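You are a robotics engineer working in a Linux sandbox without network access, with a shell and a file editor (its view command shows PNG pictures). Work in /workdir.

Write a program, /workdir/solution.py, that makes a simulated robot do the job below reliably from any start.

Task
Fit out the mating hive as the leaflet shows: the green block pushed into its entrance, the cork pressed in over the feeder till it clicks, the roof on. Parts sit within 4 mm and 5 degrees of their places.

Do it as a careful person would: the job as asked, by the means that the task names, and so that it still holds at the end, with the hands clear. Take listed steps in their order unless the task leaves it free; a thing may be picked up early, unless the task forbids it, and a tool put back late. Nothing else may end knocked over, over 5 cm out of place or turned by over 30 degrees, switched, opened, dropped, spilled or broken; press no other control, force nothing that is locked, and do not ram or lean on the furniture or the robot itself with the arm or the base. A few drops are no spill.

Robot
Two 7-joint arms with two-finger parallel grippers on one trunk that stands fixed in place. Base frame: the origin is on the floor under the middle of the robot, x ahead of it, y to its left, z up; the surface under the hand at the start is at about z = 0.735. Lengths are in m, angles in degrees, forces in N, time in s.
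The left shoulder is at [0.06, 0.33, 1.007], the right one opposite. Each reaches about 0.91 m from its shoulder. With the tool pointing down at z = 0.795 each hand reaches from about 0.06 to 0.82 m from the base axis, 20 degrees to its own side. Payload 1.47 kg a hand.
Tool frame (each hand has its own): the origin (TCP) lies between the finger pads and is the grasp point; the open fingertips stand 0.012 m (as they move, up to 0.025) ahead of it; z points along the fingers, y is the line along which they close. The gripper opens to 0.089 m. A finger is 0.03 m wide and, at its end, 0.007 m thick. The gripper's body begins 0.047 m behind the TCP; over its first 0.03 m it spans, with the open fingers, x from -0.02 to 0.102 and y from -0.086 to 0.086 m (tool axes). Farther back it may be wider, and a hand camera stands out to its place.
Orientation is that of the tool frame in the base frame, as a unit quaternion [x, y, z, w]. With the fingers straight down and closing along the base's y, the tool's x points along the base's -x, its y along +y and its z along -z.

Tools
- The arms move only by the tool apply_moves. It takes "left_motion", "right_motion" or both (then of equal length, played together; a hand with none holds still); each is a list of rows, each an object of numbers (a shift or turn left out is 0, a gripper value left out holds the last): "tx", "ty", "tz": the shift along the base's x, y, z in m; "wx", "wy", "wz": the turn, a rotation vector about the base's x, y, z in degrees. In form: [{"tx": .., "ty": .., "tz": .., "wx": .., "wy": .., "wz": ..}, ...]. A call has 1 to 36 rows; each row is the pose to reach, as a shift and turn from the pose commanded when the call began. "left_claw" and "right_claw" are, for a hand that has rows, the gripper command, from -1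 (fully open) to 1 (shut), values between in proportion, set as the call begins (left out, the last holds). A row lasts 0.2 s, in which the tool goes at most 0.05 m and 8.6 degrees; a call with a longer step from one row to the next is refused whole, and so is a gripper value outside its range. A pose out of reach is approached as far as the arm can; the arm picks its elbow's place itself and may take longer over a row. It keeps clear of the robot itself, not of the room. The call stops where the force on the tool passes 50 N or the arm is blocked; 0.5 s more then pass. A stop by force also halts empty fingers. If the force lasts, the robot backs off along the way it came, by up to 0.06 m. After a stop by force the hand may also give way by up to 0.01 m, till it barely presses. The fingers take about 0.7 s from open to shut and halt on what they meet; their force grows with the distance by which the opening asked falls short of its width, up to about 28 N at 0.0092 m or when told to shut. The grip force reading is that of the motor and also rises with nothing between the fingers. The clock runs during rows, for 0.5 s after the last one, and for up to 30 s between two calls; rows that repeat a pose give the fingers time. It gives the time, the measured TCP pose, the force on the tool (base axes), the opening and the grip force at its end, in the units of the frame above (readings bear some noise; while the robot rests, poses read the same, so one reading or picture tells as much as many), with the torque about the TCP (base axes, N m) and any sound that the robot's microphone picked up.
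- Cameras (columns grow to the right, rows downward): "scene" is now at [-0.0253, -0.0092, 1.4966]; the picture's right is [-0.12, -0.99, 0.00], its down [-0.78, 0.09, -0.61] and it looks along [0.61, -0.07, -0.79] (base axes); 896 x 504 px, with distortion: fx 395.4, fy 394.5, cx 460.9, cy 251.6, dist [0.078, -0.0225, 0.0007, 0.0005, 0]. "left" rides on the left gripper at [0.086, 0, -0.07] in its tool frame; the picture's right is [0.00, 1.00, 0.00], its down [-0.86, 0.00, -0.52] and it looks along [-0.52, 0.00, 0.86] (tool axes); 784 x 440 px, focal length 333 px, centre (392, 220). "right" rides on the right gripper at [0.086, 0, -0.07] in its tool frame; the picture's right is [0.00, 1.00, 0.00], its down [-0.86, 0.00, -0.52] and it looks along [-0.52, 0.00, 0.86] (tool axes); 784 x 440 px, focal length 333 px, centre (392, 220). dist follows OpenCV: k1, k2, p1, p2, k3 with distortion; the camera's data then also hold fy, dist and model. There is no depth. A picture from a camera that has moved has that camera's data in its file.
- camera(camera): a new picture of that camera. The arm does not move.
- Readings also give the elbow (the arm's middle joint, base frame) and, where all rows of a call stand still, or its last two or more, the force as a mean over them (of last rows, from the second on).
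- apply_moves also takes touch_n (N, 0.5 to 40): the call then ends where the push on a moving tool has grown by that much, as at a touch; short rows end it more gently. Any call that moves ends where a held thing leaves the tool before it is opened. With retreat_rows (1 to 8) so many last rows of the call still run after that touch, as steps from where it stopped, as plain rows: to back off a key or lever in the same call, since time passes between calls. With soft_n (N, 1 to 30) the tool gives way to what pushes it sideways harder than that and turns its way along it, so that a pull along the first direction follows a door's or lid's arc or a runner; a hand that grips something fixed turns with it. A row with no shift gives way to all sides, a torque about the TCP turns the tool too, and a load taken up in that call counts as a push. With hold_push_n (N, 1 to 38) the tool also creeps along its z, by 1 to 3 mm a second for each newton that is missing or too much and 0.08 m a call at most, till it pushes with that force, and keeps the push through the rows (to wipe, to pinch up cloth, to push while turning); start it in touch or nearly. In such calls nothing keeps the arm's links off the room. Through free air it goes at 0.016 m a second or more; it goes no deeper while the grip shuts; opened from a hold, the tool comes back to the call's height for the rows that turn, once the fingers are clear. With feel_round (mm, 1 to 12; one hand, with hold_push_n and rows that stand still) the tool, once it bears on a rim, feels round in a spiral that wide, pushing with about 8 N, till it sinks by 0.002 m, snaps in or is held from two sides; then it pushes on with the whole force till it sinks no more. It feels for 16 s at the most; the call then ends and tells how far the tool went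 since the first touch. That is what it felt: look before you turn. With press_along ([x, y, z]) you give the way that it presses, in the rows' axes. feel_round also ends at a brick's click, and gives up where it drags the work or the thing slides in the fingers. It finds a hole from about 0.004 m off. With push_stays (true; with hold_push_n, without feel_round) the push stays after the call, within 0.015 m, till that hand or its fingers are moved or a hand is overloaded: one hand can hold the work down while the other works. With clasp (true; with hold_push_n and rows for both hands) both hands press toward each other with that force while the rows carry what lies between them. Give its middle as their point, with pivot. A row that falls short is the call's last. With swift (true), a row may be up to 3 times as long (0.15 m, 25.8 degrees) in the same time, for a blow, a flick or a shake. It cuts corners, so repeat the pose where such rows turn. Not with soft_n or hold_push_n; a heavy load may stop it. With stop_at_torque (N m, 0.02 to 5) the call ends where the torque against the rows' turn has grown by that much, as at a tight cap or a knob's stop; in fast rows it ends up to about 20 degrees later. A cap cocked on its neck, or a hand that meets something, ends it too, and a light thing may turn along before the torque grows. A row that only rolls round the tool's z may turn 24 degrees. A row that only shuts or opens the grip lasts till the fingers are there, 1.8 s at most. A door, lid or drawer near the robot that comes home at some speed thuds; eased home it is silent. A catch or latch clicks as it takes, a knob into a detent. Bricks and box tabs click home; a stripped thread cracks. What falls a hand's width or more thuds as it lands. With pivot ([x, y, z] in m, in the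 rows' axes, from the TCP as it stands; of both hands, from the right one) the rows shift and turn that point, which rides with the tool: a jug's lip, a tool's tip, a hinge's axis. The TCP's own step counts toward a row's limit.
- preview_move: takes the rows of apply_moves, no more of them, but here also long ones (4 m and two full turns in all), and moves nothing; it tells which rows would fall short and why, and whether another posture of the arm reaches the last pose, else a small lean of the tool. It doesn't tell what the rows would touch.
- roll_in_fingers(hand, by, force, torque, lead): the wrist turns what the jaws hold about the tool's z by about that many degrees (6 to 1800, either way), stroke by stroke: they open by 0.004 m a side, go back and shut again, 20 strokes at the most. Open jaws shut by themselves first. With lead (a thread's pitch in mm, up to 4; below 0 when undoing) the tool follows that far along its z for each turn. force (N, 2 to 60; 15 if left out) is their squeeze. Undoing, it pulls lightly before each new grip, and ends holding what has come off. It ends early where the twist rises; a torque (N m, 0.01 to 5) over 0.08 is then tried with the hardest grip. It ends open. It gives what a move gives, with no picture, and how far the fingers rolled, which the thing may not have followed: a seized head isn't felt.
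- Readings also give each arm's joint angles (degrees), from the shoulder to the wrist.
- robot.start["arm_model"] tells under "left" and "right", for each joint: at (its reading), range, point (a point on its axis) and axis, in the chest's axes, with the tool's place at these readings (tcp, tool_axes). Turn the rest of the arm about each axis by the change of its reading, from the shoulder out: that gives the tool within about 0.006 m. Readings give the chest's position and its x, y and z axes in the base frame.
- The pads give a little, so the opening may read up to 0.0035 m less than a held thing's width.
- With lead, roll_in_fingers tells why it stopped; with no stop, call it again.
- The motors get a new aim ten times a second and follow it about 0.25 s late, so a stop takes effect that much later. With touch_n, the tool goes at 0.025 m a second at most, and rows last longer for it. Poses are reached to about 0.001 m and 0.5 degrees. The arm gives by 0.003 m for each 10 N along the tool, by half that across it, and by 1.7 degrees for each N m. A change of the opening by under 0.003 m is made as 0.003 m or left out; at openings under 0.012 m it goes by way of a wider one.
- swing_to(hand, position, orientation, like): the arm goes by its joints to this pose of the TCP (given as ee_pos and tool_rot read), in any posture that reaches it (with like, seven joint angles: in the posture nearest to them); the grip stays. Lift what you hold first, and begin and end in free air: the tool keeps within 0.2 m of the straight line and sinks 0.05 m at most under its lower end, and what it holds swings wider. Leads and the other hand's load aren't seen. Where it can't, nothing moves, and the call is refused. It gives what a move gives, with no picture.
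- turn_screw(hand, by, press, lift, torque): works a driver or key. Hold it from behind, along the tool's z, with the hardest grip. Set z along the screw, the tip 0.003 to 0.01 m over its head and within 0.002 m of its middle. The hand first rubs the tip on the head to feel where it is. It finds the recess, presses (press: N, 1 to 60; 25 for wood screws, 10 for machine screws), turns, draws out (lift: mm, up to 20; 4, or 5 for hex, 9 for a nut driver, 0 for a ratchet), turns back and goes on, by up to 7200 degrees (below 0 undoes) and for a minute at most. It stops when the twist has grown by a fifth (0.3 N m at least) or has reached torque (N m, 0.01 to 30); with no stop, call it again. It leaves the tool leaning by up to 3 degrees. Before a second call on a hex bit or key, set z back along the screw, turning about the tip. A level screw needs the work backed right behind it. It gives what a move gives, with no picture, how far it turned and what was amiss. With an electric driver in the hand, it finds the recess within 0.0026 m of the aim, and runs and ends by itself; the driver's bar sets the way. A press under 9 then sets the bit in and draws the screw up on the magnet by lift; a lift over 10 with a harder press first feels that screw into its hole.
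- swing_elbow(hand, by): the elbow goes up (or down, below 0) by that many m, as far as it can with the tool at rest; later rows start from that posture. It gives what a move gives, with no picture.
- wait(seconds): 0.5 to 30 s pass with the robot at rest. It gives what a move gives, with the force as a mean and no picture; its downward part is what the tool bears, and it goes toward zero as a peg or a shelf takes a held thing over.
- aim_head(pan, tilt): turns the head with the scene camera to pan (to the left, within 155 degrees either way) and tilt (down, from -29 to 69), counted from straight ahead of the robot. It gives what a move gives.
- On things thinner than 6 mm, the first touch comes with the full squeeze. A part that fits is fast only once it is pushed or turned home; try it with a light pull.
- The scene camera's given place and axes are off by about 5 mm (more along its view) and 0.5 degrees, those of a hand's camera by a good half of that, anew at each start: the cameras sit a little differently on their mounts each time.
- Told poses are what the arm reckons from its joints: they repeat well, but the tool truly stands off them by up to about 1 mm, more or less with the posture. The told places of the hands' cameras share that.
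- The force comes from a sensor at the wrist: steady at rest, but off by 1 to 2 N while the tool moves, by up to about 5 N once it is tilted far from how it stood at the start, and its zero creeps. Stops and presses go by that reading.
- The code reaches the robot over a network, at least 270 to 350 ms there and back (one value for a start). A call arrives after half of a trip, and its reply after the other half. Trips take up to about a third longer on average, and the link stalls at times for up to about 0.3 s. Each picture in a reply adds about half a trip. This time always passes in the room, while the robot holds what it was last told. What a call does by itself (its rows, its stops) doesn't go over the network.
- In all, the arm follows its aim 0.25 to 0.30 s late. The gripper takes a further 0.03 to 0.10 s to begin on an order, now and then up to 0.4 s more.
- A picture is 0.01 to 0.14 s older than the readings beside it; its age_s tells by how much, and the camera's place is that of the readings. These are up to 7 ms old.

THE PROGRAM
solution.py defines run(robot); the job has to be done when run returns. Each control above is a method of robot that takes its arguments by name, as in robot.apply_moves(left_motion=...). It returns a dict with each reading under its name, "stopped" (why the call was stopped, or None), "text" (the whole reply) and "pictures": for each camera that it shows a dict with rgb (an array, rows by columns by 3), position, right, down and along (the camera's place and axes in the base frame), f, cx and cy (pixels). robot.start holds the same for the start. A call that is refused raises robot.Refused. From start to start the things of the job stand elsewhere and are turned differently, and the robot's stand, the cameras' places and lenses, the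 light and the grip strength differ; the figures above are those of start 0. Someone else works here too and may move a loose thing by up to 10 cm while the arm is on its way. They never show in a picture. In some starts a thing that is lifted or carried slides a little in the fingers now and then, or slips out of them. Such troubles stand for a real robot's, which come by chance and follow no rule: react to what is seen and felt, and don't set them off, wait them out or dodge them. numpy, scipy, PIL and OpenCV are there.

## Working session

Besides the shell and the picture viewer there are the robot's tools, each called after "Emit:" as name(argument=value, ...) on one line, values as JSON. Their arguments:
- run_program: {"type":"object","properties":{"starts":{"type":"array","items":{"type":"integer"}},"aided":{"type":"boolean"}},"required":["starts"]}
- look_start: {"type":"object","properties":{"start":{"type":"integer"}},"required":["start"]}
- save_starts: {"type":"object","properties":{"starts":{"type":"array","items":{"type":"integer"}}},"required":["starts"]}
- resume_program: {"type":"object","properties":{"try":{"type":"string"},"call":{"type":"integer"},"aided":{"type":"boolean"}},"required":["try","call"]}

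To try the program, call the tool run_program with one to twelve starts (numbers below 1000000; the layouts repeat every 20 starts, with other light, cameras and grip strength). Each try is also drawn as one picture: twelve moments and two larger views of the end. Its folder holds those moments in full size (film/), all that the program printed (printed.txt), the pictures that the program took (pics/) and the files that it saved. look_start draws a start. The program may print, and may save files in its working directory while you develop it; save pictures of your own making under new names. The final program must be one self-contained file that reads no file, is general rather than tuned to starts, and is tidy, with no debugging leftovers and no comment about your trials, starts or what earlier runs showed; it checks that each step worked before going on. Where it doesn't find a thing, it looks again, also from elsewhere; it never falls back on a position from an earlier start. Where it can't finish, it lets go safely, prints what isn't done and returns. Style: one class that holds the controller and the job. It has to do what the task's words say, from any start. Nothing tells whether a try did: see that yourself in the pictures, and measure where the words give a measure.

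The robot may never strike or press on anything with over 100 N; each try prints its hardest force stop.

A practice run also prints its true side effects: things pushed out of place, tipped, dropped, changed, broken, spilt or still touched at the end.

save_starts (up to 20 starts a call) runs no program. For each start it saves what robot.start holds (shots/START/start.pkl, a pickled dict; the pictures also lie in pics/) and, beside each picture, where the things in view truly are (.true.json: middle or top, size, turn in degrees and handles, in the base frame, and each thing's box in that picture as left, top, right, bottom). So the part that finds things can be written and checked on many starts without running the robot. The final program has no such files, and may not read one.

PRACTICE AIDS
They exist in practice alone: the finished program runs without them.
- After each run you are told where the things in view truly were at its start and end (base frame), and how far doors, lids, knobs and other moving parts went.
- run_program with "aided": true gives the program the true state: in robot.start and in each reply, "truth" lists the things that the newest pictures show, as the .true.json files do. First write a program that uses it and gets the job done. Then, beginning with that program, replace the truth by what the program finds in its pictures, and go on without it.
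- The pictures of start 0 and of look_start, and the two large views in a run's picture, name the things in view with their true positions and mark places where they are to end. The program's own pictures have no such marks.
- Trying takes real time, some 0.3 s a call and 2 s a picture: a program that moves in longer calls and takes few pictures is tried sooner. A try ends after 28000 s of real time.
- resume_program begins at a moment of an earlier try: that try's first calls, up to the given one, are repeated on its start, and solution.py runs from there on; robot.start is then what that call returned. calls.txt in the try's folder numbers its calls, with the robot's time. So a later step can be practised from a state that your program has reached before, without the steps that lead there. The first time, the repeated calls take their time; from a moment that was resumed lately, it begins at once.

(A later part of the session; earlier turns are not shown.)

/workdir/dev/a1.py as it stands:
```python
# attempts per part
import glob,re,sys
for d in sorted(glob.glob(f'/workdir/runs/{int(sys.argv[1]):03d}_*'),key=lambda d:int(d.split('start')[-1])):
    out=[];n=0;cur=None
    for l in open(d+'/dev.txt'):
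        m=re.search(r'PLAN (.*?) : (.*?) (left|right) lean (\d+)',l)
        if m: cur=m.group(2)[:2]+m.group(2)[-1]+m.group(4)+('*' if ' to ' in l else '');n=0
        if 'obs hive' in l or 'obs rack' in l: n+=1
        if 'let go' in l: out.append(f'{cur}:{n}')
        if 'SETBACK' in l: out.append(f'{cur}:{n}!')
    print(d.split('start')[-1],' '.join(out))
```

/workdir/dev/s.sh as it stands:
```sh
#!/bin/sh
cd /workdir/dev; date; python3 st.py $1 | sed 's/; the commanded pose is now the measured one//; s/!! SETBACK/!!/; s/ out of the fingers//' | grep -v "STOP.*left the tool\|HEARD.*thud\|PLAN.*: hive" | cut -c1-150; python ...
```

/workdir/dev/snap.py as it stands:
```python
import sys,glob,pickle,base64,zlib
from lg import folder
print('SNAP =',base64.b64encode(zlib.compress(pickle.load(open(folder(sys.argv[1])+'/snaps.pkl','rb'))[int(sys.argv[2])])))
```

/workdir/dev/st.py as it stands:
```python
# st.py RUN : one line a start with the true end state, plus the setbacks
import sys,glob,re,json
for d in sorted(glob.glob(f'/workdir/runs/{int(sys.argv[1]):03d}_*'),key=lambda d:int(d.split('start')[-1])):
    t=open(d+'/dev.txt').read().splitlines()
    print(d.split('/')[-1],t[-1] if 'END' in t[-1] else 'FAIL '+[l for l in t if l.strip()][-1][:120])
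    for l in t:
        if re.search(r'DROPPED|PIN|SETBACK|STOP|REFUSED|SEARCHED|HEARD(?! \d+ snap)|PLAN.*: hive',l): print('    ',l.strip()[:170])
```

Emit:
run_program(starts=[76,77,78,79,80,81,82,83,84,85,86,87], aided=true)

```text
start 76: the program ran to its end; ended at 639 s after 254 calls; force stops 0; side effects: none; picture: runs/034_start76/film.png
truly, at the start (base frame, m): hive box middle [0.577, -0.115, 0.798], turned -180.0 degrees; wax frame middle [0.58, 0.194, 0.801], turned -90.0 degrees; wax frame middle [0.58, 0.152, 0.801], turned -90.0 degrees; wax frame middle [0.58, 0.11, 0.801], turned -90.0 degrees; wax frame middle [0.58, 0.068, 0.801], turned -90.0 degrees; queen excluder middle [0.58, 0.022, 0.796], turned -90.0 degrees; feeder tub middle [0.407, 0.288, 0.786], turned -8.0 degrees; entrance block middle [0.499, 0.283, 0.746], turned 11.0 degrees; crown board middle [0.36, -0.193, 0.747], turned -91.0 degrees; hive roof middle [0.538, -0.484, 0.776], turned 78.0 degrees; cork middle [0.473, 0.168, 0.747], turned -89.0 degrees
truly, at the end (base frame, m): hive box middle [0.59, -0.17, 0.798], turned 152.0 degrees; entrance block middle [0.644, -0.141, 0.758], turned 152.0 degrees; crown board middle [0.581, -0.189, 0.865], turned 152.0 degrees; hive roof middle [0.58, -0.19, 0.888], turned 152.0 degrees; cork middle [0.512, -0.153, 0.865], turned -167.0 degrees

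start 77: the program ran to its end; ended at 498 s after 201 calls; force stops 0; side effects: none; picture: runs/034_start77/film.png
truly, at the start (base frame, m): hive box middle [0.484, -0.295, 0.798], turned -81.0 degrees; wax frame middle [0.48, 0.144, 0.801], turned -90.0 degrees; wax frame middle [0.48, 0.102, 0.801], turned -90.0 degrees; wax frame middle [0.48, 0.06, 0.801], turned -90.0 degrees; wax frame middle [0.48, 0.018, 0.801], turned -90.0 degrees; queen excluder middle [0.48, -0.028, 0.796], turned -90.0 degrees; feeder tub middle [0.305, 0.141, 0.786], turned -172.0 degrees; entrance block middle [0.334, -0.076, 0.746], turned 158.0 degrees; crown board middle [0.282, -0.282, 0.747], turned -101.0 degrees; hive roof middle [0.402, -0.638, 0.776], turned 4.0 degrees; cork middle [0.259, 0.036, 0.747], turned 109.0 degrees; hive leaflet middle [0.72, -0.338, 0.868], turned -95.0 degrees
truly, at the end (base frame, m): hive box middle [0.484, -0.294, 0.798], turned -81.0 degrees; wax frame middle [0.495, -0.242, 0.803], turned -80.0 degrees; wax frame middle [0.501, -0.275, 0.803], turned -80.0 degrees; wax frame middle [0.507, -0.309, 0.803], turned -81.0 degrees; queen excluder middle [0.511, -0.334, 0.798], turned -81.0 degrees; entrance block middle [0.428, -0.268, 0.758], turned -81.0 degrees; crown board middle [0.504, -0.291, 0.865], turned -81.0 degrees; hive roof middle [0.504, -0.29, 0.888], turned -80.0 degrees

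start 78: the program ran to its end; ended at 483 s after 204 calls; force stops 0; side effects: none; picture: runs/034_start78/film.png
truly, at the start (base frame, m): hive box middle [0.46, -0.132, 0.798], turned -89.0 degrees; wax frame middle [0.48, 0.194, 0.801], turned -90.0 degrees; wax frame middle [0.48, 0.152, 0.801], turned -90.0 degrees; wax frame middle [0.48, 0.11, 0.801], turned -90.0 degrees; wax frame middle [0.48, 0.068, 0.801], turned -90.0 degrees; queen excluder middle [0.48, 0.022, 0.796], turned -90.0 degrees; feeder tub middle [0.268, 0.187, 0.786], turned -138.0 degrees; entrance block middle [0.528, 0.275, 0.746], turned 138.0 degrees; crown board middle [0.268, -0.184, 0.747], turned -91.0 degrees; hive roof middle [0.453, -0.491, 0.776], turned 41.0 degrees; cork middle [0.344, 0.022, 0.747], turned 95.0 degrees
truly, at the end (base frame, m): hive box middle [0.46, -0.133, 0.798], turned -89.0 degrees; feeder tub middle [0.482, -0.209, 0.798], turned 91.0 degrees; entrance block middle [0.408, -0.099, 0.758], turned -89.0 degrees; crown board middle [0.48, -0.132, 0.865], turned -89.0 degrees; hive roof middle [0.48, -0.133, 0.888], turned -89.0 degrees; cork middle [0.482, -0.209, 0.865], turned 17.0 degrees

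start 79: the program ran to its end; ended at 543 s after 229 calls; force stops 0; side effects: none; picture: runs/034_start79/film.png
truly, at the start (base frame, m): hive box middle [0.534, -0.173, 0.798], turned -84.0 degrees; wax frame middle [0.53, 0.244, 0.801], turned -90.0 degrees; wax frame middle [0.53, 0.202, 0.801], turned -90.0 degrees; wax frame middle [0.53, 0.16, 0.801], turned -90.0 degrees; wax frame middle [0.53, 0.118, 0.801], turned -90.0 degrees; queen excluder middle [0.53, 0.072, 0.796], turned -90.0 degrees; feeder tub middle [0.366, 0.217, 0.786], turned -21.0 degrees; entrance block middle [0.345, 0.08, 0.746], turned -12.0 degrees; crown board middle [0.324, -0.139, 0.747], turned -93.0 degrees; hive roof middle [0.43, -0.434, 0.776], turned -19.0 degrees; cork middle [0.618, -0.015, 0.747], turned 90.0 degrees
truly, at the end (base frame, m): hive box middle [0.536, -0.173, 0.798], turned -84.0 degrees; entrance block middle [0.482, -0.144, 0.758], turned -84.0 degrees; crown board middle [0.555, -0.171, 0.865], turned -84.0 degrees; hive roof middle [0.555, -0.172, 0.888], turned -84.0 degrees; cork middle [0.564, -0.247, 0.865], turned 168.0 degrees

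start 80: the program ran to its end; ended at 504 s after 222 calls; force stops 0; side effects: none; picture: runs/034_start80/film.png
truly, at the start (base frame, m): hive box middle [0.609, -0.225, 0.798], turned -85.0 degrees; wax frame middle [0.63, 0.144, 0.801], turned -90.0 degrees; wax frame middle [0.63, 0.102, 0.801], turned -90.0 degrees; wax frame middle [0.63, 0.06, 0.801], turned -90.0 degrees; wax frame middle [0.63, 0.018, 0.801], turned -90.0 degrees; queen excluder middle [0.63, -0.028, 0.796], turned -90.0 degrees; feeder tub middle [0.418, 0.251, 0.786], turned -99.0 degrees; entrance block middle [0.578, 0.287, 0.746], turned 90.0 degrees; crown board middle [0.42, -0.288, 0.747], turned -85.0 degrees; hive roof middle [0.623, -0.528, 0.776], turned 73.0 degrees; cork middle [0.374, -0.068, 0.747], turned 85.0 degrees
truly, at the end (base frame, m): hive box middle [0.609, -0.224, 0.798], turned -85.0 degrees; wax frame middle [0.623, -0.14, 0.803], turned -86.0 degrees; wax frame middle [0.625, -0.173, 0.803], turned -86.0 degrees; entrance block middle [0.556, -0.193, 0.758], turned -85.0 degrees; crown board middle [0.63, -0.223, 0.865], turned -85.0 degrees; hive roof middle [0.629, -0.223, 0.888], turned -86.0 degrees

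start 81: the program ran to its end; ended at 571 s after 232 calls; force stops 0; side effects: none; picture: runs/034_start81/film.png
truly, at the start (base frame, m): hive box middle [0.518, -0.163, 0.798], turned -97.0 degrees; wax frame middle [0.53, 0.244, 0.801], turned -90.0 degrees; wax frame middle [0.53, 0.202, 0.801], turned -90.0 degrees; wax frame middle [0.53, 0.16, 0.801], turned -90.0 degrees; wax frame middle [0.53, 0.118, 0.801], turned -90.0 degrees; queen excluder middle [0.53, 0.072, 0.796], turned -90.0 degrees; feeder tub middle [0.375, 0.103, 0.786], turned -157.0 degrees; entrance block middle [0.565, 0.006, 0.746], turned -20.0 degrees; crown board middle [0.332, -0.162, 0.747], turned -95.0 degrees; hive roof middle [0.484, -0.431, 0.776], turned 0.0 degrees; cork middle [0.45, 0.001, 0.747], turned 113.0 degrees
truly, at the end (base frame, m): hive box middle [0.518, -0.187, 0.798], turned -97.0 degrees; wax frame middle [0.548, -0.107, 0.803], turned -97.0 degrees; wax frame middle [0.543, -0.141, 0.803], turned -97.0 degrees; wax frame middle [0.54, -0.175, 0.803], turned -97.0 degrees; wax frame middle [0.535, -0.209, 0.803], turned -97.0 degrees; queen excluder middle [0.532, -0.235, 0.798], turned -97.0 degrees; feeder tub middle [0.529, -0.267, 0.798], turned 83.0 degrees; entrance block middle [0.471, -0.147, 0.758], turned -97.0 degrees; crown board middle [0.538, -0.19, 0.865], turned -97.0 degrees; hive roof middle [0.537, -0.191, 0.888], turned -97.0 degrees; cork middle [0.528, -0.266, 0.865], turned 66.0 degrees

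start 82: the program ran to its end; ended at 685 s after 278 calls; force stops 0; side effects: none; picture: runs/034_start82/film.png
truly, at the start (base frame, m): hive box middle [0.568, -0.154, 0.798], turned 98.0 degrees; wax frame middle [0.58, 0.294, 0.801], turned -90.0 degrees; wax frame middle [0.58, 0.252, 0.801], turned -90.0 degrees; wax frame middle [0.58, 0.21, 0.801], turned -90.0 degrees; wax frame middle [0.58, 0.168, 0.801], turned -90.0 degrees; queen excluder middle [0.58, 0.122, 0.796], turned -90.0 degrees; feeder tub middle [0.368, 0.252, 0.786], turned -90.0 degrees; entrance block middle [0.356, 0.132, 0.746], turned -27.0 degrees; crown board middle [0.365, -0.084, 0.747], turned -92.0 degrees; hive roof middle [0.491, -0.459, 0.776], turned 17.0 degrees; cork middle [0.625, 0.034, 0.747], turned -79.0 degrees
truly, at the end (base frame, m): hive box middle [0.569, -0.155, 0.798], turned 98.0 degrees; crown board middle [0.55, -0.158, 0.865], turned 98.0 degrees; hive roof middle [0.55, -0.158, 0.888], turned 98.0 degrees; cork middle [0.54, -0.082, 0.865], turned -27.0 degrees

start 83: the program ran to its end; ended at 624 s after 253 calls; force stops 0; side effects: none; picture: runs/034_start83/film.png
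truly, at the start (base frame, m): hive box middle [0.582, -0.171, 0.798], turned -83.0 degrees; wax frame middle [0.58, 0.194, 0.801], turned -90.0 degrees; wax frame middle [0.58, 0.152, 0.801], turned -90.0 degrees; wax frame middle [0.58, 0.11, 0.801], turned -90.0 degrees; wax frame middle [0.58, 0.068, 0.801], turned -90.0 degrees; queen excluder middle [0.58, 0.022, 0.796], turned -90.0 degrees; feeder tub middle [0.468, 0.241, 0.786], turned 167.0 degrees; entrance block middle [0.39, 0.087, 0.746], turned -145.0 degrees; crown board middle [0.393, -0.124, 0.747], turned -83.0 degrees; hive roof middle [0.508, -0.503, 0.776], turned -148.0 degrees; cork middle [0.686, 0.141, 0.747], turned 53.0 degrees; hive leaflet middle [0.804, -0.226, 0.868], turned -92.0 degrees
truly, at the end (base frame, m): hive box middle [0.582, -0.17, 0.798], turned -83.0 degrees; entrance block middle [0.528, -0.141, 0.758], turned -83.0 degrees; crown board middle [0.603, -0.168, 0.865], turned -83.0 degrees; hive roof middle [0.602, -0.168, 0.888], turned 97.0 degrees; cork middle [0.613, -0.245, 0.865], turned -80.0 degrees

start 84: the program ran to its end; ended at 556 s after 229 calls; force stops 0; side effects: none; picture: runs/034_start84/film.png
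truly, at the start (base frame, m): hive box middle [0.578, -0.254, 0.798], turned -99.0 degrees; wax frame middle [0.58, 0.144, 0.801], turned -90.0 degrees; wax frame middle [0.58, 0.102, 0.801], turned -90.0 degrees; wax frame middle [0.58, 0.06, 0.801], turned -90.0 degrees; wax frame middle [0.58, 0.018, 0.801], turned -90.0 degrees; queen excluder middle [0.58, -0.028, 0.796], turned -90.0 degrees; feeder tub middle [0.416, 0.128, 0.786], turned 85.0 degrees; entrance block middle [0.588, 0.249, 0.746], turned 63.0 degrees; crown board middle [0.382, -0.272, 0.747], turned -93.0 degrees; hive roof middle [0.573, -0.568, 0.776], turned -162.0 degrees; cork middle [0.352, -0.081, 0.747], turned -178.0 degrees
truly, at the end (base frame, m): hive box middle [0.577, -0.252, 0.798], turned -98.0 degrees; wax frame middle [0.61, -0.173, 0.803], turned -98.0 degrees; entrance block middle [0.531, -0.21, 0.758], turned -99.0 degrees; crown board middle [0.598, -0.256, 0.865], turned -98.0 degrees; hive roof middle [0.597, -0.254, 0.888], turned 82.0 degrees

start 85: the program ran to its end; ended at 561 s after 232 calls; force stops 0; side effects: none; picture: runs/034_start85/film.png
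truly, at the start (base frame, m): hive box middle [0.438, -0.157, 0.798], turned -92.0 degrees; wax frame middle [0.48, 0.244, 0.801], turned -90.0 degrees; wax frame middle [0.48, 0.202, 0.801], turned -90.0 degrees; wax frame middle [0.48, 0.16, 0.801], turned -90.0 degrees; wax frame middle [0.48, 0.118, 0.801], turned -90.0 degrees; queen excluder middle [0.48, 0.072, 0.796], turned -90.0 degrees; feeder tub middle [0.273, 0.12, 0.786], turned 111.0 degrees; entrance block middle [0.377, 0.031, 0.746], turned 115.0 degrees; crown board middle [0.257, -0.184, 0.747], turned -89.0 degrees; hive roof middle [0.46, -0.528, 0.776], turned -4.0 degrees; cork middle [0.573, -0.048, 0.747], turned 161.0 degrees; hive leaflet middle [0.73, -0.12, 0.868], turned -89.0 degrees
truly, at the end (base frame, m): hive box middle [0.439, -0.162, 0.798], turned -78.0 degrees; feeder tub middle [0.475, -0.233, 0.798], turned -77.0 degrees; entrance block middle [0.381, -0.139, 0.758], turned -78.0 degrees; crown board middle [0.458, -0.157, 0.865], turned -78.0 degrees; hive roof middle [0.457, -0.157, 0.888], turned -78.0 degrees; cork middle [0.475, -0.232, 0.865], turned 74.0 degrees

start 86: the program ran to its end; ended at 664 s after 254 calls; force stops 0; side effects: none; picture: runs/034_start86/film.png
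truly, at the start (base frame, m): hive box middle [0.476, -0.322, 0.798], turned -76.0 degrees; wax frame middle [0.48, 0.094, 0.801], turned -90.0 degrees; wax frame middle [0.48, 0.052, 0.801], turned -90.0 degrees; wax frame middle [0.48, 0.01, 0.801], turned -90.0 degrees; wax frame middle [0.48, -0.032, 0.801], turned -90.0 degrees; queen excluder middle [0.48, -0.078, 0.796], turned -90.0 degrees; feeder tub middle [0.353, 0.215, 0.786], turned -171.0 degrees; entrance block middle [0.35, -0.082, 0.746], turned -176.0 degrees; crown board middle [0.273, -0.274, 0.747], turned -84.0 degrees; hive roof middle [0.531, -0.655, 0.776], turned -108.0 degrees; cork middle [0.371, 0.006, 0.747], turned 129.0 degrees; hive leaflet middle [0.732, -0.211, 0.868], turned -92.0 degrees
truly, at the end (base frame, m): hive box middle [0.477, -0.325, 0.798], turned -62.0 degrees; wax frame middle [0.456, -0.242, 0.803], turned -63.0 degrees; wax frame middle [0.472, -0.272, 0.803], turned -62.0 degrees; wax frame middle [0.488, -0.302, 0.803], turned -62.0 degrees; wax frame middle [0.504, -0.332, 0.803], turned -62.0 degrees; entrance block middle [0.415, -0.318, 0.758], turned -62.0 degrees; crown board middle [0.496, -0.316, 0.865], turned -62.0 degrees; hive roof middle [0.496, -0.316, 0.888], turned 118.0 degrees

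start 87: the program ran to its end; ended at 709 s after 277 calls; force stops 0; side effects: none; picture: runs/034_start87/film.png
truly, at the start (base frame, m): hive box middle [0.5, -0.178, 0.798], turned -92.0 degrees; wax frame middle [0.53, 0.194, 0.801], turned -90.0 degrees; wax frame middle [0.53, 0.152, 0.801], turned -90.0 degrees; wax frame middle [0.53, 0.11, 0.801], turned -90.0 degrees; wax frame middle [0.53, 0.068, 0.801], turned -90.0 degrees; queen excluder middle [0.53, 0.022, 0.796], turned -90.0 degrees; feeder tub middle [0.37, 0.178, 0.786], turned 26.0 degrees; entrance block middle [0.362, 0.315, 0.746], turned -129.0 degrees; crown board middle [0.32, -0.209, 0.747], turned -88.0 degrees; hive roof middle [0.465, -0.511, 0.776], turned 140.0 degrees; cork middle [0.296, -0.029, 0.747], turned -144.0 degrees; hive leaflet middle [0.76, -0.101, 0.868], turned -85.0 degrees
truly, at the end (base frame, m): hive box middle [0.503, -0.173, 0.798], turned -92.0 degrees; wax frame middle [0.526, -0.092, 0.803], turned -92.0 degrees; wax frame middle [0.524, -0.125, 0.803], turned -92.0 degrees; wax frame middle [0.523, -0.159, 0.803], turned -92.0 degrees; wax frame middle [0.523, -0.193, 0.803], turned -92.0 degrees; queen excluder middle [0.522, -0.219, 0.798], turned -92.0 degrees; feeder tub middle [0.521, -0.252, 0.798], turned -92.0 degrees; entrance block middle [0.453, -0.137, 0.758], turned -92.0 degrees; crown board middle [0.524, -0.175, 0.865], turned -92.0 degrees; hive roof middle [0.525, -0.175, 0.888], turned -92.0 degrees
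```

```bash
cd /workdir/dev; ./s.sh 34
```

```text
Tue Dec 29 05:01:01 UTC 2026
034_start76 254 t639 END
     !! 225 the fingers met something on their way to the roof
034_start77 201 t497 END
034_start78 204 t482 END
034_start79 229 t543 END
     !! 200 the fingers missed the roof
034_start80 222 t504 END
034_start81 232 t570 END
034_start82 278 t685 END
     !! 37 the fingers missed the block
034_start83 253 t624 END
     !! 22 the fingers missed the block
034_start84 229 t556 END
034_start85 232 t561 END
034_start86 254 t664 END
     !! 82 the excluder doesn't sit right
     100 t284 PIN excluder [ 674.8 -335.2  785. ] [517.8 -357.7 850.6 | 0.2 0.2 -62.2] slant 0 err 1.8 -0.4 1.1 yaw -0.2 tilt 0 cpu 9
     !! 125 the frame 1 slipped
     143 t400 PIN frame 1 [ 502.8 -341.4  785. ] [505.5 -334.6 851.4 | 0.0 -0.1 -62.0] slant 0 err 1.6 -0.6 0.4 yaw 0.0 tilt 0 cpu 11
034_start87 277 t709 END
     !! 45 the excluder slipped
     64 t198 PIN excluder [523.4  15.1 785. ] [525.6 21.5 847.8 | -0.2 0.1 -90.1] slant 0 err -0.5 -0.5 0.3 yaw -0.1 tilt 0 cpu 9
     !! 82 the excluder doesn't sit right
     100 t301 PIN excluder [ 514.8 -222.9  785. ] [515.1 -223.7 848.6 | 0.2 -0.1 -92.0] slant 0 err -4.7 0.3 -0.9 yaw 0.0 tilt 0 cpu 8
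     !! 107 the excluder slipped
     125 t371 PIN excluder [ 519.1 -221.7  785. ] [522.1 -221.4 848.6 | -0.0 -0.2 88.1] slant 0 err -1.7 -0.3 -0.9 yaw 0.1 tilt 0 cpu 7
76 hie0*:1 blk30*:0 rof0:0!
77
78
79 rof0:0!
80 fr415*:1
81 hie0*:1 blk15*:0
82 blk0*:0 blk12:0! blk0*:0 fr130*:1
83 blk30:0! fer0*:0 cok0*:0
84 fr40*:1
85 hie0*:1 blk8*:0
86 hie0*:1 blk0*:0! fr10:0!
87 exr0:0!! exr0:0!
```

```bash
cd /workdir/dev && ls && cat build.sh && wc -l src/*.py && ls /workdir/runs | tail -30
```

```text
a1.py
a2.py
a3.py
a4.py
base.py
build.sh
c1.pkl
c1.py
c2.py
calls.py
cases.py
col.py
col2.pkl
col2.py
col3.py
col4.py
col5.pkl
col5.py
drop.py
drop0.py
dropbuild.sh
drv.py
e.py
e1.py
e2.py
e3.py
e4.py
e5.py
e6.py
ed.py
h1.py
h2.py
h3.py
heldset.py
hs.py
kin.py
leaf.json
lg.py
m1.pkl
m1.py
m2.py
m3.pkl
m3.py
m4.py
m5.pkl
m5.py
m6.py
meas.py
mont.py
near.py
o1.txt
o2.txt
og.txt
r.sh
rec.py
reg.py
rp.py
rq.py
rs.py
s.sh
sl.py
snap.py
sol.py
src
src_v1
src_v14
src_v21
src_v26
src_v27
st.py
t1.py
t2.py
t3.py
t4.py
t5.py
top.py
tr.py
v1.py
w1.py
x.py
y.py
#!/bin/sh
# build.sh [final | drv.py [RUN CALL]]
cd /workdir/dev
cat src/*.py > sol.py
if [ "$1" = final ]; then cp sol.py ../solution.py
elif [ -n "$1" ]; then { cat sol.py rec.py; [ -n "$2" ] && python3 snap.py $2 $3; cat "$1"; } > ../solution.py; fi
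  135 src/10_geometry.py
  130 src/20_shapes.py
  410 src/30_vision.py
  198 src/40_reach.py
  915 src/50_job.py
 1788 total
027_start60
027_start61
027_start62
027_start63
028_start19
029_start64
029_start65
029_start66
029_start67
029_start68
029_start69
029_start70
029_start71
029_start72
029_start73
029_start74
029_start75
033_start65
034_start76
034_start77
034_start78
034_start79
034_start80
034_start81
034_start82
034_start83
034_start84
034_start85
034_start86
034_start87
```

```bash
cd /workdir/dev && cat src/10_geometry.py src/20_shapes.py
```

```text
"""Fits out the mating hive: entrance block, queen excluder, feeder, frames, crown board, cork, roof.

Every thing has a model made of convex solids. The models are matched to the pictures to find the
things, and they are used to choose grasps that leave room for the hand. Lengths are in mm, angles
in degrees, forces in N; a pose is a 4 x 4 matrix.
"""
from contextlib import suppress
from functools import cache
from itertools import combinations, islice, product
from types import SimpleNamespace as Record

import cv2
import numpy as np
from numpy.linalg import inv, norm
from scipy.spatial import ConvexHull
from scipy.spatial.transform import Rotation


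# ---------------------------------------------------------------- geometry

def pose(shift=(0, 0, 0), turn=(0, 0, 0)):
    """The pose with this origin and this rotation vector."""
    matrix = np.eye(4)
    matrix[:3, :3] = cv2.Rodrigues(np.radians(turn, dtype=float))[0]
    matrix[:3, 3] = shift
    return matrix


def shifted(x=0, y=0, z=0):
    return pose((x, y, z))


def turned(x=0, y=0, z=0):
    return pose(turn=(x, y, z))


def turn_of(matrix):
    return Rotation.from_matrix(matrix[:3, :3]).as_rotvec(degrees=True)


def yaw_of(matrix):
    return np.degrees(np.arctan2(matrix[1, 0], matrix[0, 0]))


def slant(matrix):
    """The angle between a pose's z axis and the vertical."""
    return np.degrees(np.arccos(np.clip(matrix[2, 2], -1, 1)))


def apart(a, b):
    """The distance and the angle between two poses."""
    return norm(a[:3, 3] - b[:3, 3]), norm(turn_of(inv(a) @ b))


def near(a, b, distance, angle):
    return bool(norm(a[:3, 3] - b[:3, 3]) < distance and apart(a, b)[1] < angle)


def changed(record, **fields):
    return Record(**{**vars(record), **fields})


def carried(matrix, points):
    return np.asarray(points, float) @ matrix[:3, :3].T + matrix[:3, 3]


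def unit(vectors):
    return vectors / (norm(vectors, axis=-1, keepdims=True) + 1e-12)


def box(x, y, z):
    """Corners of a box; each extent is a pair of limits or a half width."""
    return np.array(list(product(*[(-e, e) if np.isscalar(e) else e for e in (x, y, z)])), float)


def drum(radius, z, x=0):
    """Corners of an upright cylinder between the two heights z."""
    angles = np.radians(np.arange(0, 360, 15))
    return np.array([(x + radius * np.cos(a), radius * np.sin(a), h) for a in angles for h in z])


def make_shape(solids, spacing=3.0):
    """Turns (colour, corners) solids into face planes and points along the edges."""
    planes, colours, owner, points, tangents = [], [], [], [], []
    for index, (colour, corners) in enumerate(solids):
        faces = ConvexHull(corners).equations
        faces = faces[np.unique(faces.round(4) + 0.0, axis=0, return_index=True)[1]]
        planes += list(faces)
        colours += [list(COLOURS).index(colour)] * len(faces)
        owner += [index] * len(faces)
        on_face = np.abs(corners @ faces[:, :3].T + faces[:, 3]) < 1e-3
        for a, b in combinations(range(len(corners)), 2):
            if np.sum(on_face[a] & on_face[b]) >= 2:
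                edge = corners[b] - corners[a]
                count = max(1, round(norm(edge) / spacing))
                points += [corners[a] + edge * (k + 0.5) / count for k in range(count)]
                tangents += [unit(edge)] * count
    planes, corners = np.array(planes), np.vstack([corners for _, corners in solids])
    low, high = corners.min(0), corners.max(0)
    return Record(normals=planes[:, :3], offsets=-planes[:, 3], colours=np.array(colours),
                  owner=np.array(owner), first=np.searchsorted(owner, range(len(solids))),
                  points=np.array(points), tangents=np.array(tangents), corners=corners,
                  low=low, high=high, middle=(low + high) / 2)


def cast(shape, in_camera, rays):
    """Depth at which each camera ray meets the shape (or inf), and the face it meets (or -1)."""
    to_shape = inv(in_camera)
    origin, rays = to_shape[:3, 3], rays @ to_shape[:3, :3].T + 1e-9
    depth, face = np.full(len(rays), np.inf), np.full(len(rays), -1)
    bounds = np.sort([(shape.low - origin) / rays, (shape.high - origin) / rays], axis=0)
    near = np.flatnonzero(np.maximum(bounds[0].max(1), 0) < bounds[1].min(1))
    if len(near):
        slope = rays[near] @ shape.normals.T + 1e-12
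        cross = (shape.offsets - shape.normals @ origin) / slope
        inward = np.where(slope < 0, cross, -np.inf)
        enter = np.maximum.reduceat(inward, shape.first, axis=1)
        leave = np.minimum.reduceat(np.where(slope > 0, cross, np.inf), shape.first, axis=1)
        enter[(enter >= leave) | (enter <= 0)] = np.inf
        depth[near] = enter.min(1)
        face[near] = np.where(shape.owner == enter.argmin(1)[:, None], inward, -np.inf).argmax(1)
        face[np.isinf(depth)] = -1
    return depth, face


def room(points, shape, where, enough=25.0):
    """How far the nearest of the points keeps from a shape, up to `enough`."""
    local = (points - where[:3, 3]) @ where[:3, :3]
    local = local[np.all((local > shape.low - enough) & (local < shape.high + enough), axis=1)]
    if not len(local):
        return enough
    outside = np.maximum.reduceat(local @ shape.normals.T - shape.offsets, shape.first, axis=1)
    return min(enough, outside.min())


# ---------------------------------------------------------------- the things

# Mean and spread of each colour's tint: red over green, blue over green and lightness (see tint_of).
COLOURS = {
    "blue": ((-0.47, 0.54, 0.0), (0.11, 0.13, 1.3)),
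    "red": ((1.9, -0.14, -1.0), (0.42, 0.14, 0.9)),
    "green": ((-0.93, -0.54, -0.7), (0.17, 0.14, 0.9)),
    "yellow": ((0.28, -1.39, -0.1), (0.09, 0.2, 0.9)),
    "felt": ((-0.33, -0.01, -0.5), (0.07, 0.06, 0.45)),
    "pine": ((0.32, -0.48, 0.4), (0.08, 0.08, 1.1)),
    "ply": ((0.29, -0.44, -0.4), (0.07, 0.08, 1.0)),
    "beech": ((0.5, -0.43, -0.3), (0.07, 0.08, 1.0)),
    "cork": ((0.49, -0.48, 0.1), (0.07, 0.07, 0.8)),
    "wax": ((0.58, -1.3, -1.0), (0.12, 0.3, 0.8)),
    "steel": ((-0.06, 0.15, 0.2), (0.11, 0.14, 1.4)),
    "white": ((-0.04, 0.04, 0.7), (0.1, 0.1, 0.9)),
    "black": ((-0.05, 0.12, -1.5), (0.1, 0.1, 0.5)),
    "hole": ((0.3, -0.15, -1.7), (0.3, 0.18, 0.55)),
    "table": ((0.34, -0.15, -0.8), (0.08, 0.06, 0.45)),
}
COLOUR_MEANS, COLOUR_SPREADS = np.transpose(list(COLOURS.values()), (1, 0, 2))

TABLE = 735
# The hive's x runs toward the feeder's bay, and the entrance is in the wall at -y.
RIM, LEDGE, FLOOR = 126, 118, 12
ENTRANCE_X, RAILS_X, FEEDER_X, HOLE_X = -35, 45, 76.5, 77
HIVE_NOTCHES = (19, -15, -49, -83)
RACK_NOTCHES = (63, 21, -21, -63)


def hive_solids():
    door = (ENTRANCE_X - 25, ENTRANCE_X + 25)
    solids = [("ply", box(114, 68, (0, FLOOR))),
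              ("yellow", box((-85, 15), (-108, -68), (0, FLOOR))),
              ("blue", box((-114, door[0]), (-68, -52), (FLOOR, 102))),
              ("blue", box(door, (-68, -52), (31, 102))),
              ("blue", box((door[1], 114), (-68, -52), (FLOOR, 102))),
              ("blue", box(114, (52, 68), (FLOOR, 102)))]
    teeth = np.reshape(sorted([-107, 107] + [x + e for x in HIVE_NOTCHES for e in (-9, 9)]), (-1, 2))
    for side in (-1, 1):
        ledge = (52 * side, 61 * side)
        solids += [("blue", box((102 * side, 114 * side), 52, (FLOOR, 102))),
                   ("blue", box((107 * side, 114 * side), 61, (102, RIM))),
                   ("blue", box(114, (61 * side, 68 * side), (102, RIM))),
                   ("ply", box((102 * side, 107 * side), 52, (102, LEDGE)))]
        solids += [("ply", box((RAILS_X + 3 * s, RAILS_X + 6.5 * s), (47 * side, 52 * side), (FLOOR, 102)))
                   for s in (-1, 1)]
        solids += [("ply", np.vstack([box((a, b), ledge, (102, LEDGE - 2)),
                                      box((a + 2, b - 2), ledge, [LEDGE])])) for a, b in teeth]
    return solids


def frame_solids():
    return [("pine", box(8, 60, (-14, 0))), ("pine", box(7, 40.5, (-96, -91))),
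            ("pine", box(7, (-47, -40.5), (-96, -14))), ("pine", box(7, (40.5, 47), (-96, -14))),
            ("wax", box(1, 40.5, (-91, -14)))]


def excluder_solids():
    return [("steel", box(2, 51, (-103, 0)))]


def rack_solids():
    solids = [("beech", box((-88, 131), 66, (0, 10)))]
    teeth = np.reshape(sorted([-87, 87] + [x + e for x in RACK_NOTCHES for e in (-10.5, 10.5)]), (-1, 2))
    for side in (-1, 1):
        rail = (52 * side, 66 * side)
        solids += [("beech", box(87, rail, (85, 100))),
                   ("beech", box((109 + 4.5 * side, 109 + 14 * side), 45, (10, 35)))]
        solids += [("beech", box(tuple(x), rail, (100, 104))) for x in teeth]
        solids += [("beech", box(tuple(x), rail, (10, 85))) for x in teeth[[0, -1]]]
    return solids


def feeder_solids():
    solids = [("red", box(20, 47, (0, 3))), ("white", box(20, 5, (58, 102)))]
    for side in (-1, 1):
        solids += [("red", box((20 * side, 23 * side), 50, (0, 102))),
                   ("red", box(20, (47 * side, 50 * side), (0, 102)))]
    return solids


def block_solids():
    return [("green", np.vstack([box(29, (-19, 3), (0.9, 21.1)), box(29, (-18.1, 2.1), (0, 22))])),
            ("green", np.vstack([box(24, (2, 17.5), (0, 18)), box(22, [19], (1.5, 16.5))]))]


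def board_solids():
    return [("pine", box(106, 60, (0, 6))), ("beech", box(40, 9, (6, 24))),
            ("hole", drum(11, (1, 6.02), HOLE_X))]


def cork_solids():
    return [("cork", np.vstack([drum(15, (6, 22.5)), drum(13.6, [24])])), ("cork", drum(10.5, (0, 6)))]


def roof_solids():
    solids = [("white", np.vstack([box(123, 77, (0, 34)), box(123, [0], [58])])),
              ("white", box(128, 9, (60, 82)))]
    return solids + [("felt", np.vstack([box(128, [0], (59, 63)), box(128, [y], (33.5, 37.5))]))
                     for y in (-83, 83)]


def leaflet_solids():
    return [("white", np.vstack([box(210, (-97, -92), [4]), box(210, (53, 58), [265])]))]


def fingertip(opening):
    """How far the fingertips stand ahead of the TCP; the fingers swing on links 55 long."""
    return np.sqrt(55 ** 2 - (opening / 2 - 8.9) ** 2) - 30.5


def finger_solids(opening):
    """For each finger its pad, plate, rib, joint and link; the link's knuckle swings out as the fingers shut."""
    out, back = 54.5 - 0.133 * opening, -65 - 0.18 * opening
    link = np.vstack([box(9, (8, 22), [-50]), box(9, [out], (back - 3, back + 5)), box(9, [out - 28], [back - 20])])
    pieces = (box(15.2, (0.4, 2), (-38, -0.5)), box(16.3, (2, 6.9), (-37, -2.7)),
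              box(10.8, (6.9, 12), (-45, -11)), box(17, (5, 19), (-54, -38)), link)
    return [("black", (corners + (0, opening / 2, fingertip(opening))) * (1, side, 1))
            for side in (-1, 1) for corners in pieces]


def wrist_solids():
    """The gripper's body, the wrist and its bulge behind it, and the hand camera on its bracket."""
    return [("white", np.vstack([box(20, 50, [-47]), box(25, 52, [-85]), drum(37, [-150])])),
            ("white", drum(39, (-290, -150))),
            ("white", box((-54, -20), 19, (-150, -82))),
            ("black", np.vstack([box([20], 22, (-110, -67)), box([97], 15, (-100, -66)),
                                 box([105], 15, (-95, -82))]))]
```

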